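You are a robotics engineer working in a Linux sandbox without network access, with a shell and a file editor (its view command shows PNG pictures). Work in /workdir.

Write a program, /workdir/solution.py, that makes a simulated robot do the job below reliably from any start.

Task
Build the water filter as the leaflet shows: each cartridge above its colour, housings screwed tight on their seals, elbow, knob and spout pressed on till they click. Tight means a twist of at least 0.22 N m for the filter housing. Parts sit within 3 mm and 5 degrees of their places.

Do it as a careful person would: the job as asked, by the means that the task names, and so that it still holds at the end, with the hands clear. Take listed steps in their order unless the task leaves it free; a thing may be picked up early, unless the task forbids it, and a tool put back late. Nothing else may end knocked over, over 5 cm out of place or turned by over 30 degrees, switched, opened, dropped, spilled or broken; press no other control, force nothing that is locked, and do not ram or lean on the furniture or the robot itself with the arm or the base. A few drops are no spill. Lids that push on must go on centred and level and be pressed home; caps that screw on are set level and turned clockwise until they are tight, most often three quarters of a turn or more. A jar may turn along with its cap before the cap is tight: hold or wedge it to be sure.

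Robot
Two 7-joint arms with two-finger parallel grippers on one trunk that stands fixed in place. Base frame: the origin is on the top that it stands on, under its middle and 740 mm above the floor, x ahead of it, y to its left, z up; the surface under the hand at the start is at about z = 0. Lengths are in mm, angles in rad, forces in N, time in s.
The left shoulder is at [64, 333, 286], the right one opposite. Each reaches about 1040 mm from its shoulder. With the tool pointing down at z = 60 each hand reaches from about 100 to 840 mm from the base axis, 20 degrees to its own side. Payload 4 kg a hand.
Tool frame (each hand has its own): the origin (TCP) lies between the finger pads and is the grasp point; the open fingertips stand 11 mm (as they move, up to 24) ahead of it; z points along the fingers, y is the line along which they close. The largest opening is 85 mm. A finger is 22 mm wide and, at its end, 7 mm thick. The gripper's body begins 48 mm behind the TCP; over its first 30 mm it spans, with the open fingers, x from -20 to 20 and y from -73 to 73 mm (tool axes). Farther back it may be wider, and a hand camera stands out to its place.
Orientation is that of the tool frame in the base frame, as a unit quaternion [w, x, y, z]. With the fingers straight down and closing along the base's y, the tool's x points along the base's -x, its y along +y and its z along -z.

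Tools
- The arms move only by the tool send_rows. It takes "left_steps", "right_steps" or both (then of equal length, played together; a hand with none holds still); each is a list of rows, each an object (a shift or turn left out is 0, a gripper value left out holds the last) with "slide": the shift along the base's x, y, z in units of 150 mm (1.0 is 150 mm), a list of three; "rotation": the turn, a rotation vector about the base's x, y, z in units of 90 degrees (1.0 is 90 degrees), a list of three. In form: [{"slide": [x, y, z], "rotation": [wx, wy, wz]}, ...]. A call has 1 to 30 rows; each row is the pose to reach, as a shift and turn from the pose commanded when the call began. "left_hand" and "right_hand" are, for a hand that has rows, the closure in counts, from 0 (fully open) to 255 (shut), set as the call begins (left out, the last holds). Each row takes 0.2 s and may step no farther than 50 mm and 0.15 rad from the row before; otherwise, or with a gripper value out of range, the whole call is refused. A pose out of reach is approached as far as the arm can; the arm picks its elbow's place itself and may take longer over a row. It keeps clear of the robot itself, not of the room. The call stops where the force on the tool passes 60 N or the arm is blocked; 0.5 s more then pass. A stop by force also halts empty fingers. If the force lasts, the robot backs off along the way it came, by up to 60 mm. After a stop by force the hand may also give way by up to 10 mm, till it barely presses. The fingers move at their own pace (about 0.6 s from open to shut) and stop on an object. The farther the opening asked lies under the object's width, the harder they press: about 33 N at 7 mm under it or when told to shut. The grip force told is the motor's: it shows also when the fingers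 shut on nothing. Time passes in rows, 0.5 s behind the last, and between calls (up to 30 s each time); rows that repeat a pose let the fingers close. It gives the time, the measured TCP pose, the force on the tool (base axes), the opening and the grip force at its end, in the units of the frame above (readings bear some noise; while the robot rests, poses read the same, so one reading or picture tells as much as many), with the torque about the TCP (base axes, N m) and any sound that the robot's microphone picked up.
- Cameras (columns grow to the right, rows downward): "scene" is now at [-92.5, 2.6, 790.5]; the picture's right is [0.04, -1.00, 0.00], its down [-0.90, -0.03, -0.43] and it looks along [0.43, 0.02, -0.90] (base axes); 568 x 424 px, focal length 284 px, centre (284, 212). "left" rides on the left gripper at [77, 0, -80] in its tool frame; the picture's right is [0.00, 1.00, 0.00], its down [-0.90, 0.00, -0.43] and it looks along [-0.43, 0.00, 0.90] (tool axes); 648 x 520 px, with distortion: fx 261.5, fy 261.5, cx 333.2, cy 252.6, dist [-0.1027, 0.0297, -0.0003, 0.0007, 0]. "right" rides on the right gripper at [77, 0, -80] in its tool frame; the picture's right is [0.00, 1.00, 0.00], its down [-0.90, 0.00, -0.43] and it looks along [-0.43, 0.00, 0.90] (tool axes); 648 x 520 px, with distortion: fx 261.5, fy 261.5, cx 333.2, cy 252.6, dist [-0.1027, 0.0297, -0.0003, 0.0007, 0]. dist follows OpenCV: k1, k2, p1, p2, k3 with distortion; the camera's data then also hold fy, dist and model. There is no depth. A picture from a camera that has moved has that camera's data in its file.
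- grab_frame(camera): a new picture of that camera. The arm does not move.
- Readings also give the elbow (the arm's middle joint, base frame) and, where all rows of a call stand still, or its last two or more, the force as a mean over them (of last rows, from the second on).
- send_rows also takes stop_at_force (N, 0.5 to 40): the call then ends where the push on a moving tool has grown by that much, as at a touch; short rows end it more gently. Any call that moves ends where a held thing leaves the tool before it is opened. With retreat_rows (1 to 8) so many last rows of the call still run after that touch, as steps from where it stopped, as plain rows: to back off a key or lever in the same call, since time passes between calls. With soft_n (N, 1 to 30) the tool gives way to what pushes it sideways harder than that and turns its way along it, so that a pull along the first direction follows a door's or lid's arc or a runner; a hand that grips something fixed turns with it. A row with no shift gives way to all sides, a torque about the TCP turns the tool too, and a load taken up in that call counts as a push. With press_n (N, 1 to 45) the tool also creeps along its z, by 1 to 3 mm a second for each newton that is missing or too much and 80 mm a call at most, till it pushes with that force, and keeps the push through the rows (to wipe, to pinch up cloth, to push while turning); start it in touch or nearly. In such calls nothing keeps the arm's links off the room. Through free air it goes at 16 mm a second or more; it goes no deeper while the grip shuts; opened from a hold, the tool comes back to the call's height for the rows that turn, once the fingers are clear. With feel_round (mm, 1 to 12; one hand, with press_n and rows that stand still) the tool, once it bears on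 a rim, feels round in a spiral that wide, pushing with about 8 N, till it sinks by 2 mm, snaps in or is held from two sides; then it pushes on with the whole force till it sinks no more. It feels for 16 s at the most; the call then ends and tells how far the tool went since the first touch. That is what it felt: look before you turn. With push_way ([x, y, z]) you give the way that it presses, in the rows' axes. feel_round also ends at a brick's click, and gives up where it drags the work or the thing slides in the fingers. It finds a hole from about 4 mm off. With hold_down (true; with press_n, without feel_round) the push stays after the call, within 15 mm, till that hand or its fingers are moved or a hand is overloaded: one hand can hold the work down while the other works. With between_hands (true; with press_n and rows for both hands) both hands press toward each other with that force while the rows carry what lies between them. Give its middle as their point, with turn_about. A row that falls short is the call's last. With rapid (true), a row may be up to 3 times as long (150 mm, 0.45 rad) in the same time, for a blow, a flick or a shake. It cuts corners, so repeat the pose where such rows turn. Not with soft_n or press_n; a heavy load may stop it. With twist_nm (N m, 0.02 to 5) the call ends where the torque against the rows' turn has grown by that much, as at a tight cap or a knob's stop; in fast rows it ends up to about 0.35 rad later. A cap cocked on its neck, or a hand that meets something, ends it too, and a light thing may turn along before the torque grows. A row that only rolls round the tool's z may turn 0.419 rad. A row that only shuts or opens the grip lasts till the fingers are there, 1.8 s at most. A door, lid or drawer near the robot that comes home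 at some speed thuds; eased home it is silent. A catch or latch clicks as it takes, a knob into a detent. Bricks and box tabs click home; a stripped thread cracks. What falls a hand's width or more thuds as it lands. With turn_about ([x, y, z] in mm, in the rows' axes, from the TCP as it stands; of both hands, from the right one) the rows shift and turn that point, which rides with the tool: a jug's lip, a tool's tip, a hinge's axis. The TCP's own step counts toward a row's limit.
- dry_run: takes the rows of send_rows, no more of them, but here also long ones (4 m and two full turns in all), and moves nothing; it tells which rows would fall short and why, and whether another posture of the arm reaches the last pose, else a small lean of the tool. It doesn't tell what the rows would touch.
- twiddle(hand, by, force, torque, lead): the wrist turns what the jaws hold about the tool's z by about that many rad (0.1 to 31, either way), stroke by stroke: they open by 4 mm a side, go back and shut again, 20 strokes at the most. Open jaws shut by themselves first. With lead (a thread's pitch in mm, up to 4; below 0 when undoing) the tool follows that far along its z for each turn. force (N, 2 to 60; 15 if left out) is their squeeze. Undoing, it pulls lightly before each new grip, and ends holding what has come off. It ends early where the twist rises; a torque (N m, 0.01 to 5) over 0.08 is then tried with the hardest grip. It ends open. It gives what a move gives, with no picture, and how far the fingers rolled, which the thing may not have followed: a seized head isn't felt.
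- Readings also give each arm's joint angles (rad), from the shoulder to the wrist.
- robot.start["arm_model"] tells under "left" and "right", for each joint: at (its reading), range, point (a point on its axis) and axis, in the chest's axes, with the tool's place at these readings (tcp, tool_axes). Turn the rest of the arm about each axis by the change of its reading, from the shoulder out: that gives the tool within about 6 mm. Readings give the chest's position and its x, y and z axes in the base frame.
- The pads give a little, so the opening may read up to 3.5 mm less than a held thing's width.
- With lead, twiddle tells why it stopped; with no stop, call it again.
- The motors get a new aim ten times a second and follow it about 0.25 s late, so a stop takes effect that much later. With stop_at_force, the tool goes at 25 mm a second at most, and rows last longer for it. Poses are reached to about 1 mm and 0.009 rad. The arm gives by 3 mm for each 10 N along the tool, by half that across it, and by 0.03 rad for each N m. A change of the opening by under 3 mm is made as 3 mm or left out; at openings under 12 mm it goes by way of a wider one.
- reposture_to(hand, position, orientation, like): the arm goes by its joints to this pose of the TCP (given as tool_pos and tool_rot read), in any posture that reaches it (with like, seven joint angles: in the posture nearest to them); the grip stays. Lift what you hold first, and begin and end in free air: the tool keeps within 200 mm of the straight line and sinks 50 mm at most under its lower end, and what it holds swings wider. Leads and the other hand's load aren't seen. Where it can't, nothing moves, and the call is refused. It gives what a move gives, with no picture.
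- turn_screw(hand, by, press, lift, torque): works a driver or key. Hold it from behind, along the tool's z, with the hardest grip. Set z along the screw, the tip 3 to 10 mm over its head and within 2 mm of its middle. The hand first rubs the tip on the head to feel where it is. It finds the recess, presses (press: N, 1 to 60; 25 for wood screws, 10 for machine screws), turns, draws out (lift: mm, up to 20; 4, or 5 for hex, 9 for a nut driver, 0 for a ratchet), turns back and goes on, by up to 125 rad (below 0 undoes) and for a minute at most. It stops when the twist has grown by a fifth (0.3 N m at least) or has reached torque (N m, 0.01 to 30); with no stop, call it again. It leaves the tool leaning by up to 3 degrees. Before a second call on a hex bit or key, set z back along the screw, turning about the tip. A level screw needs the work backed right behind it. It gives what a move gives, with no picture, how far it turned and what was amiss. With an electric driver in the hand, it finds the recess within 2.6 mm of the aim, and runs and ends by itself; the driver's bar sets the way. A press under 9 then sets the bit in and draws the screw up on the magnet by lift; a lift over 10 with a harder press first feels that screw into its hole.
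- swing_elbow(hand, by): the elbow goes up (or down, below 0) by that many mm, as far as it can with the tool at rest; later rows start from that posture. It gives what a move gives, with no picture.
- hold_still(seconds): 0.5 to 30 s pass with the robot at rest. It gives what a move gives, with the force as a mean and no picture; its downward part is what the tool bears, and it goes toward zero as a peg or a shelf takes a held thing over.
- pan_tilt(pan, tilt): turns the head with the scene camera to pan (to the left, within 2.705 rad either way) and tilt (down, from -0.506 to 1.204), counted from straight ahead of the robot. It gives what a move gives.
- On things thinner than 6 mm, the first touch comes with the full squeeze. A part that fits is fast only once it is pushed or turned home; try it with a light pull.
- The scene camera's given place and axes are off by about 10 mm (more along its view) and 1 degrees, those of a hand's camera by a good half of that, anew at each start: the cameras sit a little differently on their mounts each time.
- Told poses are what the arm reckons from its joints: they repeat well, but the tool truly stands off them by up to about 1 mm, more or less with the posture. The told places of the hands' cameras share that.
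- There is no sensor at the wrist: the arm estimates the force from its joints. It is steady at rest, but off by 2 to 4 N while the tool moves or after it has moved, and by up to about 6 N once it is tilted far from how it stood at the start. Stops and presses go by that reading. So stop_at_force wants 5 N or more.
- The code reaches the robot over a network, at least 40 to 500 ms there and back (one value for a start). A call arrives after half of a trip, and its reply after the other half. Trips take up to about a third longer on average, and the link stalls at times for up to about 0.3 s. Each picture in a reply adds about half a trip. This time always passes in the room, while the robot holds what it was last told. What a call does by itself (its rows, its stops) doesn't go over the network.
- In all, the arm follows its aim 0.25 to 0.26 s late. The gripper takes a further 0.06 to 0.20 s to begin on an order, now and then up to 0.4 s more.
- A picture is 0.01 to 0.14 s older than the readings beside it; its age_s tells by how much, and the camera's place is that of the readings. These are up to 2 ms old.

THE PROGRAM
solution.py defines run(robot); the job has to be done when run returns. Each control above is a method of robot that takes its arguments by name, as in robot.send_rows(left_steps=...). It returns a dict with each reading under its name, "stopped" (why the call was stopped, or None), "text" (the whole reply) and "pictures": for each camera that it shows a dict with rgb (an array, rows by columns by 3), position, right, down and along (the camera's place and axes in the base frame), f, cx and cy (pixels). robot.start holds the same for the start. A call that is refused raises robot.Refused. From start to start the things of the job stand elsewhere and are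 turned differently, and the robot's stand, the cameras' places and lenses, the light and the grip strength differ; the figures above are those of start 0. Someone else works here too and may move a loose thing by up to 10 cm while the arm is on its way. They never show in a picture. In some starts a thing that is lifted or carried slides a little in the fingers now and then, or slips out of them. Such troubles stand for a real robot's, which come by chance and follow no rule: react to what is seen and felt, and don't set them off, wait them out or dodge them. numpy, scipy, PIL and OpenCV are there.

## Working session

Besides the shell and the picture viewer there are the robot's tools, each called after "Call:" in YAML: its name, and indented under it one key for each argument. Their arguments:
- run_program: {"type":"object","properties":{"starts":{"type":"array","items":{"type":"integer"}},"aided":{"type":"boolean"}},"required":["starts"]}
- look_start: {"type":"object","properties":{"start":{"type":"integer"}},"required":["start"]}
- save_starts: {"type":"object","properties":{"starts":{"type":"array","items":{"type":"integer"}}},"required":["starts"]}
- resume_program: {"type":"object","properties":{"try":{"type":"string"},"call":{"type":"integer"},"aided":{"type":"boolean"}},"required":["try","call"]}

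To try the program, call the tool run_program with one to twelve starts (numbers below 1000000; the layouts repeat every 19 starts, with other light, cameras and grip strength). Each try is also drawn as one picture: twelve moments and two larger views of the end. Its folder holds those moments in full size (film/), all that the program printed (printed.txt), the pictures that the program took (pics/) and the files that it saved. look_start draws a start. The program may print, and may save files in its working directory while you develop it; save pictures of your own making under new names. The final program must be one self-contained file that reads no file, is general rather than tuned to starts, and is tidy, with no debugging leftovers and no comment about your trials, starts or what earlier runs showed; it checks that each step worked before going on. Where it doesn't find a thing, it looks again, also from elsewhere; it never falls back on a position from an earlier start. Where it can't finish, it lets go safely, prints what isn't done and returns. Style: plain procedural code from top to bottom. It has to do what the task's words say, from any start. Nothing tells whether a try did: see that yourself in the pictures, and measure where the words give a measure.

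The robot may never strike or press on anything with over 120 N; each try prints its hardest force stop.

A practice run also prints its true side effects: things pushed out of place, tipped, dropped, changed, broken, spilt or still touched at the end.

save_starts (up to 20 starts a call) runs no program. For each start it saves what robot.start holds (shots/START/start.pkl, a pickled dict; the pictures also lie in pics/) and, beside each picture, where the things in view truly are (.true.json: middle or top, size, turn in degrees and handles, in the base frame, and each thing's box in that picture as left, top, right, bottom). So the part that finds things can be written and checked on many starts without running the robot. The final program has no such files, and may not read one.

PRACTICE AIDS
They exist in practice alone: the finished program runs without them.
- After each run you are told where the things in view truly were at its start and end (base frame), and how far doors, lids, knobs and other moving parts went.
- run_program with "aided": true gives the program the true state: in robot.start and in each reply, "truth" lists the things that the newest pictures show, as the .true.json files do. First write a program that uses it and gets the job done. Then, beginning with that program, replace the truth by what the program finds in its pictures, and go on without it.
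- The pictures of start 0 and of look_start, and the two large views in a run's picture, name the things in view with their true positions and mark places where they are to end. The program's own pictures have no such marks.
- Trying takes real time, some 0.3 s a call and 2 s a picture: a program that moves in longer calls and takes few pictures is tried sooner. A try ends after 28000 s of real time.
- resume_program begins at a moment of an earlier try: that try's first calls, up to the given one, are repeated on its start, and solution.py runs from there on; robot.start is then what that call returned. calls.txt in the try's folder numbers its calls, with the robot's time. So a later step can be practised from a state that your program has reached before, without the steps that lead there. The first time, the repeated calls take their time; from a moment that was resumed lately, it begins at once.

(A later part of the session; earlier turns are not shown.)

Call:
run_program:
  starts: [0,1,7,16]
  aided: true

```text
start 0: the program ran to its end; ended at 883 s after 317 calls; force stops 3, the hardest at 71 N; side effects: tap cover tipped; tap nut was pushed out of place; tap cartridge was pushed out of place; tap washer was pushed out of place; tap cover was pushed out of place; picture: runs/028_start0/film.png
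truly, at the start (base frame, mm): housing seal middle [253.0, 78.0, 19.0], turned -89.0 degrees; sediment cartridge middle [411.0, -310.0, 40.0], turned 155.0 degrees; housing seal middle [254.0, -7.0, 19.0], turned -89.0 degrees; carbon cartridge middle [97.0, 16.0, 40.0], turned 74.0 degrees; housing seal middle [255.0, -92.0, 19.0], turned -89.0 degrees; mineral cartridge middle [263.0, -244.0, 40.0], turned -15.0 degrees; filter housing middle [437.0, 371.0, 26.0], turned -2.0 degrees; filter housing middle [345.0, 261.0, 26.0], turned 100.0 degrees; filter housing middle [239.0, 303.0, 26.0], turned 94.0 degrees; inlet elbow middle [169.0, -48.0, 8.0], turned 158.0 degrees; valve knob middle [473.0, -189.0, 12.0], turned 31.0 degrees; swivel spout middle [452.0, -253.0, 9.0], turned -77.0 degrees; filter base middle [365.0, 10.0, 25.0], turned -90.0 degrees; seal board middle [254.0, -7.0, 12.0], turned -89.0 degrees; filter leaflet middle [610.0, 123.0, 133.0], turned -87.0 degrees; tap cover middle [400.0, -385.0, 19.0], turned -90.0 degrees
truly, at the end (base frame, mm): housing seal middle [328.0, -253.0, 37.0], turned -165.0 degrees; sediment cartridge middle [385.0, -189.0, 74.0], turned 152.0 degrees; carbon cartridge middle [329.0, -253.0, 74.0], turned -63.0 degrees; housing seal middle [272.0, -317.0, 37.0], turned -132.0 degrees; mineral cartridge middle [272.0, -316.0, 74.0], turned -37.0 degrees; filter housing middle [437.0, 371.0, 26.0], turned -2.0 degrees; filter housing middle [384.0, -189.0, 85.0], turned -56.0 degrees; filter housing middle [239.0, 303.0, 26.0], turned 94.0 degrees; inlet elbow middle [169.0, -48.0, 8.0], turned 158.0 degrees; valve knob middle [448.0, -422.0, 12.0], turned 7.0 degrees; swivel spout middle [414.0, -410.0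, 9.0], turned -3.0 degrees
housing: the housing does not come tight
housing: the filter base is not where it was
housing: the housing does not go down into its place
housing: the housing does not go down into its place
housing: the housing does not go down into its place
housing: the housing cannot be put down as it is held
housing: the housing cannot be put down as it is held
Not done: housing, housing, housing, knob, elbow, spout
real 789 cpu 162

start 1: the program ran to its end; ended at 1367 s after 595 calls; force stops 0; side effects: none; picture: runs/028_start1/film.png
truly, at the start (base frame, mm): housing seal middle [163.0, 5.0, 19.0], turned -94.0 degrees; sediment cartridge middle [-17.0, -194.0, 40.0], turned -36.0 degrees; housing seal middle [158.0, -80.0, 19.0], turned -94.0 degrees; carbon cartridge middle [337.0, -266.0, 40.0], turned -51.0 degrees; housing seal middle [152.0, -165.0, 19.0], turned -94.0 degrees; mineral cartridge middle [353.0, -57.0, 40.0], turned -163.0 degrees; filter housing middle [306.0, 250.0, 26.0], turned -47.0 degrees; filter housing middle [292.0, 362.0, 26.0], turned -154.0 degrees; filter housing middle [76.0, 223.0, 26.0], turned -172.0 degrees; inlet elbow middle [214.0, 365.0, 8.0], turned 141.0 degrees; valve knob middle [51.0, -238.0, 12.0], turned -154.0 degrees; swivel spout middle [353.0, 50.0, 9.0], turned -89.0 degrees; filter leaflet middle [511.0, 29.0, 133.0], turned -90.0 degrees; filter base middle [265.0, 10.0, 25.0], turned -90.0 degrees; seal board middle [158.0, -80.0, 12.0], turned -94.0 degrees; tap cover middle [300.0, -385.0, 19.0], turned -90.0 degrees
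truly, at the end (base frame, mm): sediment cartridge middle [265.0, 94.0, 74.0], turned -66.0 degrees; housing seal middle [264.0, 11.0, 36.0], turned -67.0 degrees; carbon cartridge middle [265.0, 10.0, 74.0], turned -32.0 degrees; mineral cartridge middle [264.0, -75.0, 74.0], turned 178.0 degrees; filter housing middle [265.0, 95.0, 85.0], turned 169.0 degrees; filter housing middle [265.0, 10.0, 85.0], turned 162.0 degrees; filter housing middle [264.0, -75.0, 85.0], turned -138.0 degrees; inlet elbow middle [257.0, 153.0, 57.0], turned -90.0 degrees; valve knob middle [240.0, -133.0, 50.0], turned -62.0 degrees; swivel spout middle [265.0, -135.0, 101.0], turned -90.0 degrees
housing: it found no way there; nothing moved
real 1084 cpu 263

start 7: the program ran to its end; ended at 3 s after 2 calls; force stops 1, the hardest at 60 N; side effects: none; picture: runs/028_start7/film.png
truly, at the start (base frame, mm): housing seal middle [259.0, 87.0, 19.0], turned -95.0 degrees; sediment cartridge middle [440.0, -222.0, 40.0], turned 141.0 degrees; housing seal middle [251.0, 3.0, 19.0], turned -95.0 degrees; carbon cartridge middle [75.0, -200.0, 40.0], turned -174.0 degrees; housing seal middle [244.0, -82.0, 19.0], turned -95.0 degrees; mineral cartridge middle [451.0, -15.0, 40.0], turned 119.0 degrees; filter housing middle [399.0, 299.0, 26.0], turned 140.0 degrees; filter housing middle [377.0, 418.0, 26.0], turned -110.0 degrees; filter housing middle [197.0, 302.0, 26.0], turned -49.0 degrees; inlet elbow middle [248.0, 192.0, 9.0], turned 52.0 degrees; valve knob middle [319.0, -246.0, 12.0], turned -57.0 degrees; swivel spout middle [160.0, 70.0, 9.0], turned 17.0 degrees; filter base middle [365.0, 60.0, 25.0], turned -90.0 degrees; seal board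 middle [251.0, 3.0, 12.0], turned -95.0 degrees; filter leaflet middle [609.0, 60.0, 133.0], turned -90.0 degrees; tap cover middle [400.0, -335.0, 19.0], turned -90.0 degrees
truly, at the end (base frame, mm): housing seal middle [259.0, 87.0, 19.0], turned -95.0 degrees; sediment cartridge middle [440.0, -222.0, 40.0], turned 141.0 degrees; housing seal middle [251.0, 3.0, 19.0], turned -95.0 degrees; carbon cartridge middle [75.0, -200.0, 40.0], turned -174.0 degrees; housing seal middle [244.0, -82.0, 19.0], turned -95.0 degrees; mineral cartridge middle [451.0, -15.0, 40.0], turned 119.0 degrees; filter housing middle [399.0, 299.0, 26.0], turned 140.0 degrees; filter housing middle [377.0, 418.0, 26.0], turned -110.0 degrees; filter housing middle [197.0, 302.0, 26.0], turned -49.0 degrees; inlet elbow middle [248.0, 192.0, 9.0], turned 52.0 degrees; valve knob middle [319.0, -246.0, 12.0], turned -57.0 degrees; swivel spout middle [160.0, 70.0, 9.0], turned 17.0 degrees; filter base middle [365.0, 60.0, 25.0], turned -90.0 degrees; seal board middle [251.0, 3.0, 12.0], turned -95.0 degrees; filter leaflet middle [609.0, 60.0, 133.0], turned -90.0 degrees; tap cover middle [400.0, -335.0, 19.0], turned -90.0 degrees
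Nothing is built: stopped (left hand): the force on the tool passed its limit at 60 N (the readings are from after the stop); the commanded pose is now the measured one
real 2 cpu 1

start 16: the program ran to its end; ended at 915 s after 336 calls; force stops 0; side effects: none; picture: runs/028_start16/film.png
truly, at the start (base frame, mm): housing seal middle [251.0, 425.0, 19.0], turned -86.0 degrees; sediment cartridge middle [162.0, 334.0, 40.0], turned -50.0 degrees; housing seal middle [258.0, 340.0, 19.0], turned -86.0 degrees; carbon cartridge middle [301.0, 129.0, 40.0], turned 108.0 degrees; housing seal middle [264.0, 255.0, 19.0], turned -86.0 degrees; mineral cartridge middle [132.0, -38.0, 40.0], turned -131.0 degrees; filter housing middle [305.0, 665.0, 26.0], turned 106.0 degrees; filter housing middle [187.0, 701.0, 26.0], turned 85.0 degrees; inlet elbow middle [461.0, 424.0, 8.0], turned 178.0 degrees; valve knob middle [442.0, 62.0, 12.0], turned -48.0 degrees; swivel spout middle [367.0, 28.0, 9.0], turned -35.0 degrees; tap cover middle [428.0, -46.0, 19.0], turned -89.0 degrees; knurled clamp ring middle [348.0, -53.0, 12.0], turned -89.0 degrees; new tap cartridge middle [243.0, -45.0, 37.0], turned -90.0 degrees; tap handle middle [450.0, -145.0, 13.0], turned -90.0 degrees; slip washer middle [240.0, -110.0, 3.0], turned -90.0 degrees
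truly, at the end (base frame, mm): housing seal middle [365.0, 358.0, 46.0], turned -147.0 degrees; sediment cartridge middle [162.0, 334.0, 40.0], turned -50.0 degrees; housing seal middle [365.0, 445.0, 37.0], turned -81.0 degrees; carbon cartridge middle [301.0, 129.0, 40.0], turned 108.0 degrees; housing seal middle [365.0, 275.0, 45.0], turned -118.0 degrees; mineral cartridge middle [132.0, -38.0, 40.0], turned -131.0 degrees; filter housing middle [305.0, 665.0, 26.0], turned 106.0 degrees; inlet elbow middle [461.0, 424.0, 8.0], turned 178.0 degrees; valve knob middle [442.0, 62.0, 12.0], turned -48.0 degrees; swivel spout middle [367.0, 28.0, 9.0], turned -35.0 degrees
seal: the seal slipped out of the fingers
seal: the seal was not found
seal: the seal was not found
seal: the seal was not found
seal: the seal was not found
seal: the seal was not found
seal: the seal was not found
Not done: seal, white cartridge, black cartridge, orange cartridge, housing, housing, housing, knob, elbow, spout
real 699 cpu 238
```

```bash
cd /workdir/runs; grep -n -A22 "move housing" 028_start0/dbg.txt | sed -n 1,45p | cut -c1-250; echo; cat 028_start7/dbg.txt | cut -c1-250; cat 028_start7/calls.txt
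```

```text
144: 205 p205  498.4 move housing left (1, 75, 180, 0) open 73.0 last False cost 14.0
145- 209 p209  529.4 confirm housing 0.78 at 345.3,260.2,26.3 tilt 91.7 yaw -170.0 | err 0.3,-0.8,0.3 true tilt 92 yaw 100.0
146- 211 p211  532.4 confirm housing 0.74 at 345.4,260.6,26.3 tilt 91.7 yaw -170.2 | err 0.4,-0.4,0.3 true tilt 92 yaw 100.0
147- 213 p211  537.3   send_rows left {'left_hand': 255} p [342.4, 278.0, 34.9] F [-0.7, 0.4, 0.5] w 50.1   
148- 214 p214  537.3 confirm housing 0.79 at 345.2,261.2,27.0 tilt 91.7 yaw -170.1 | err 0.2,0.2,1.0 true tilt 92 yaw 115.0
149- 214 p214  537.3 looks housing 0.89 at 345.1,262.0,27.9 tilt 91.0 yaw -170.0 | err 0.1,1.0,1.9 true tilt 92 yaw 115.0
150- 216 p216  540.5 held 0 prior housing 0.87 at 344.9,261.0,77.2 tilt 91.6 yaw -170.1 | err -0.1,-0.0,1.2 true tilt 92 yaw 115.0
151- 220 p220  551.1 held 0 prior housing 0.77 at 129.5,134.7,150.9 tilt 0.3 yaw -60.1 | err 0.5,-0.3,0.9 true tilt 0 yaw 29.0
152- 223 p223  556.3 held 0 prior housing 0.87 at 129.7,134.3,54.2 tilt 0.2 yaw -60.3 | err 0.7,0.3,0.2 true tilt 0 yaw 29.0
153- 229 p229  564.0 confirm housing 0.83 at 130.3,134.7,46.0 tilt 0.0 yaw -59.7 | err 0.3,-0.3,0.0 true tilt 0 yaw 29.0
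154: 229 p229  564.0 move housing right (0, 0, 0, 0) open 73.0 last True cost 1.7
155- 236 p236  583.1 confirm housing 0.64 at 128.9,134.7,46.0 tilt 0.0 yaw -59.7 | err -1.1,-0.3,0.0 true tilt 0 yaw 29.0
156- 238 p238  585.9 confirm housing 0.70 at 130.0,135.8,46.0 tilt 0.0 yaw -58.5 | err 0.0,0.8,0.0 true tilt 0 yaw 29.0
157- 240 p238  590.7   send_rows right {'right_hand': 255} p [130.0, 135.6, 85.0] F [0.1, -0.6, -0.1] w 50.4   
158- 241 p241  590.7 confirm housing 0.57 at 129.1,136.0,46.3 tilt 0.2 yaw -58.6 | err -0.9,1.0,0.3 true tilt 0 yaw 29.0
159- 241 p241  590.7 looks housing 0.85 at 130.0,135.9,48.3 tilt 0.2 yaw -58.6 | err -0.0,0.9,2.3 true tilt 0 yaw 29.0
160- 243 p243  593.8 held 0 prior housing 0.78 at 129.5,136.2,96.2 tilt 0.2 yaw -58.6 | err -0.5,1.2,0.2 true tilt 0 yaw 29.0
161- 246 p246  599.2 held 0 prior housing 0.77 at 364.9,94.7,195.8 tilt 0.3 yaw -89.9 | err -0.1,1.7,-0.2 true tilt 0 yaw -2.0
162- 246 p246  599.2 confirm filter base 0.90 at 365.9,11.8,25.0 tilt 0.0 yaw 0.1 | err 0.9,1.8,0.0 true tilt 0 yaw -90.0
163- 249 p249  604.5 held 0 prior housing 0.71 at 365.4,96.6,104.5 tilt 0.3 yaw -90.1 | err 0.4,1.6,-1.5 true tilt 0 yaw -2.0
164- 249 p249  604.5 confirm filter base 0.77 at 365.7,10.5,25.0 tilt 0.0 yaw 0.2 | err 0.7,0.5,0.0 true tilt 0 yaw -90.0
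165- 252 p249  610.6   send_rows right {'stop_at_force': 8} p [365.9, 95.7, 129.8] F [-0.3, -0.4, 0.1] w 50.4  stopped in row 8 (right hand): the force on the tool changed by as much as was asked; the commanded pose now l 
166- 255 p249  683.5   twiddle right {'by': 16} p [364.8, 96.0, 126.0] F [0.9, -0.9, 0.0] w 74.8  the twist at the wrist rose to the torque asked for 12.549
167- 256 p249  699.2   twiddle right {'by': 16} p [365.3, 96.2, 126.6] F [0.1, 0.2, -0.9] w 75.7  the twist at the wrist rose to the torque asked for 0.838
168- 257 p249  726.0   twiddle right {'by': 16} p [367.0, 95.1, 127.6] F [0.8, 0.0, -0.7] w 75.1  the twist at the wrist rose to the torque asked for 2.862
169- 258 p249  738.2   twiddle right {'by': 16} p [366.9, 95.1, 127.2] F [0.6, 0.6, 0.6] w 64.0  the twist at the wrist rose to the torque asked for 0.017
170- 259 p249  749.9   twiddle right {'by': 16} p [367.1, 94.9, 126.9] F [-0.5, 0.0, 0.0] w 64.0  the twist at the wrist rose to the torque asked for 0.017
171- 259 p249  749.9 SETBACK the housing does not come tight
172: 260 p249  751.9 move housing right (0, 0, 0, 0) open 73.0 last True cost 0.8
173- 263 p263  757.5 confirm housing 0.67 at 367.1,94.4,91.0 tilt 0.0 yaw -86.7 | err 1.1,-0.6,6.0 true tilt 0 yaw -15.0
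174- 265 p265  760.2 confirm housing 0.68 at 367.0,94.1,91.0 tilt 0.0 yaw -88.5 | err 1.0,-0.9,6.0 true tilt 0 yaw -15.0
175- 267 p265  764.9   send_rows right {'right_hand': 255} p [367.2, 93.9, 128.9] F [2.6, -0.7, 0.0] w 50.8   
176- 268 p268  764.9 confirm housing 0.57 at 367.0,94.0,90.2 tilt 0.3 yaw -87.7 | err 1.0,-1.0,5.2 true tilt 0 yaw -15.0
177- 268 p268  764.9 looks housing 0.83 at 367.2,94.1,87.9 tilt 0.9 yaw -87.6 | err 1.2,-0.9,2.9 true tilt 0 yaw -15.0
178- 270 p270  768.2 held 2 prior housing 0.34 at 365.6,93.0,138.4 tilt 0.3 yaw -88.1 | err -0.4,-7.0,5.4 true tilt 12 yaw -16.0
179- 270 p270  768.2 SLID housing 0.87 at 366.0,98.5,138.2 tilt 12.6 yaw -88.2 | err -0.0,-1.5,5.2 true tilt 12 yaw -16.0
180- 272 p272  771.2 held 2 prior housing 0.16 at 364.9,96.4,193.2 tilt 0.5 yaw -60.2 | err 5.9,-8.6,5.2 true tilt 27 yaw 8.0
181- 272 p272  771.2 SLID housing 0.92 at 362.9,99.9,189.9 tilt 12.4 yaw -60.2 | err 3.9,-5.1,1.9 true tilt 27 yaw 8.0
182- 272 p272  771.2 confirm filter base 0.08 at 364.7,10.1,25.0 tilt 0.0 yaw 0.3 | err -5.3,-45.9,-72.0 true tilt 27 yaw -71.0
183- 272 p272  771.2 SETBACK the filter base is not where it was
184- 274 p274  776.3 held 4 prior housing 0.65 at 363.2,99.3,294.1 tilt 11.7 yaw -59.9 | err 6.2,-10.7,-0.9 true tilt 37 yaw 11.0
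185- 276 p276  780.1 held 1 prior housing 0.28 at 476.1,-119.4,151.4 tilt 0.9 yaw -89.6 | err 0.1,-6.4,6.4 true tilt 15 yaw -21.0
186- 276 p276  780.1 SLID housing 0.93 at 476.2,-119.1,148.1 tilt 1.9 yaw -89.6 | err 0.2,-6.1,3.1 true tilt 15 yaw -21.0
187- 279 p279  785.3 held 4 prior housing 0.37 at 474.0,-114.8,78.1 tilt 0.6 yaw -90.2 | err 0.0,0.2,-6.9 true tilt 0 yaw -22.0
188- 279 p279  785.3 SLID housing 0.97 at 473.9,-114.4,89.4 tilt 1.6 yaw -90.2 | err -0.1,0.6,4.4 true tilt 0 yaw -22.0

   2 p000    3.3   reposture_to left {} p [523.1, 409.8, 470.4] F [-0.9, -0.6, -0.6] w 85.1  stopped (left hand): the force on the tool passed its limit at 60 N (the readings are from after the stop); th 
1 1.6 s reposture_to
2 3.3 s reposture_to
```

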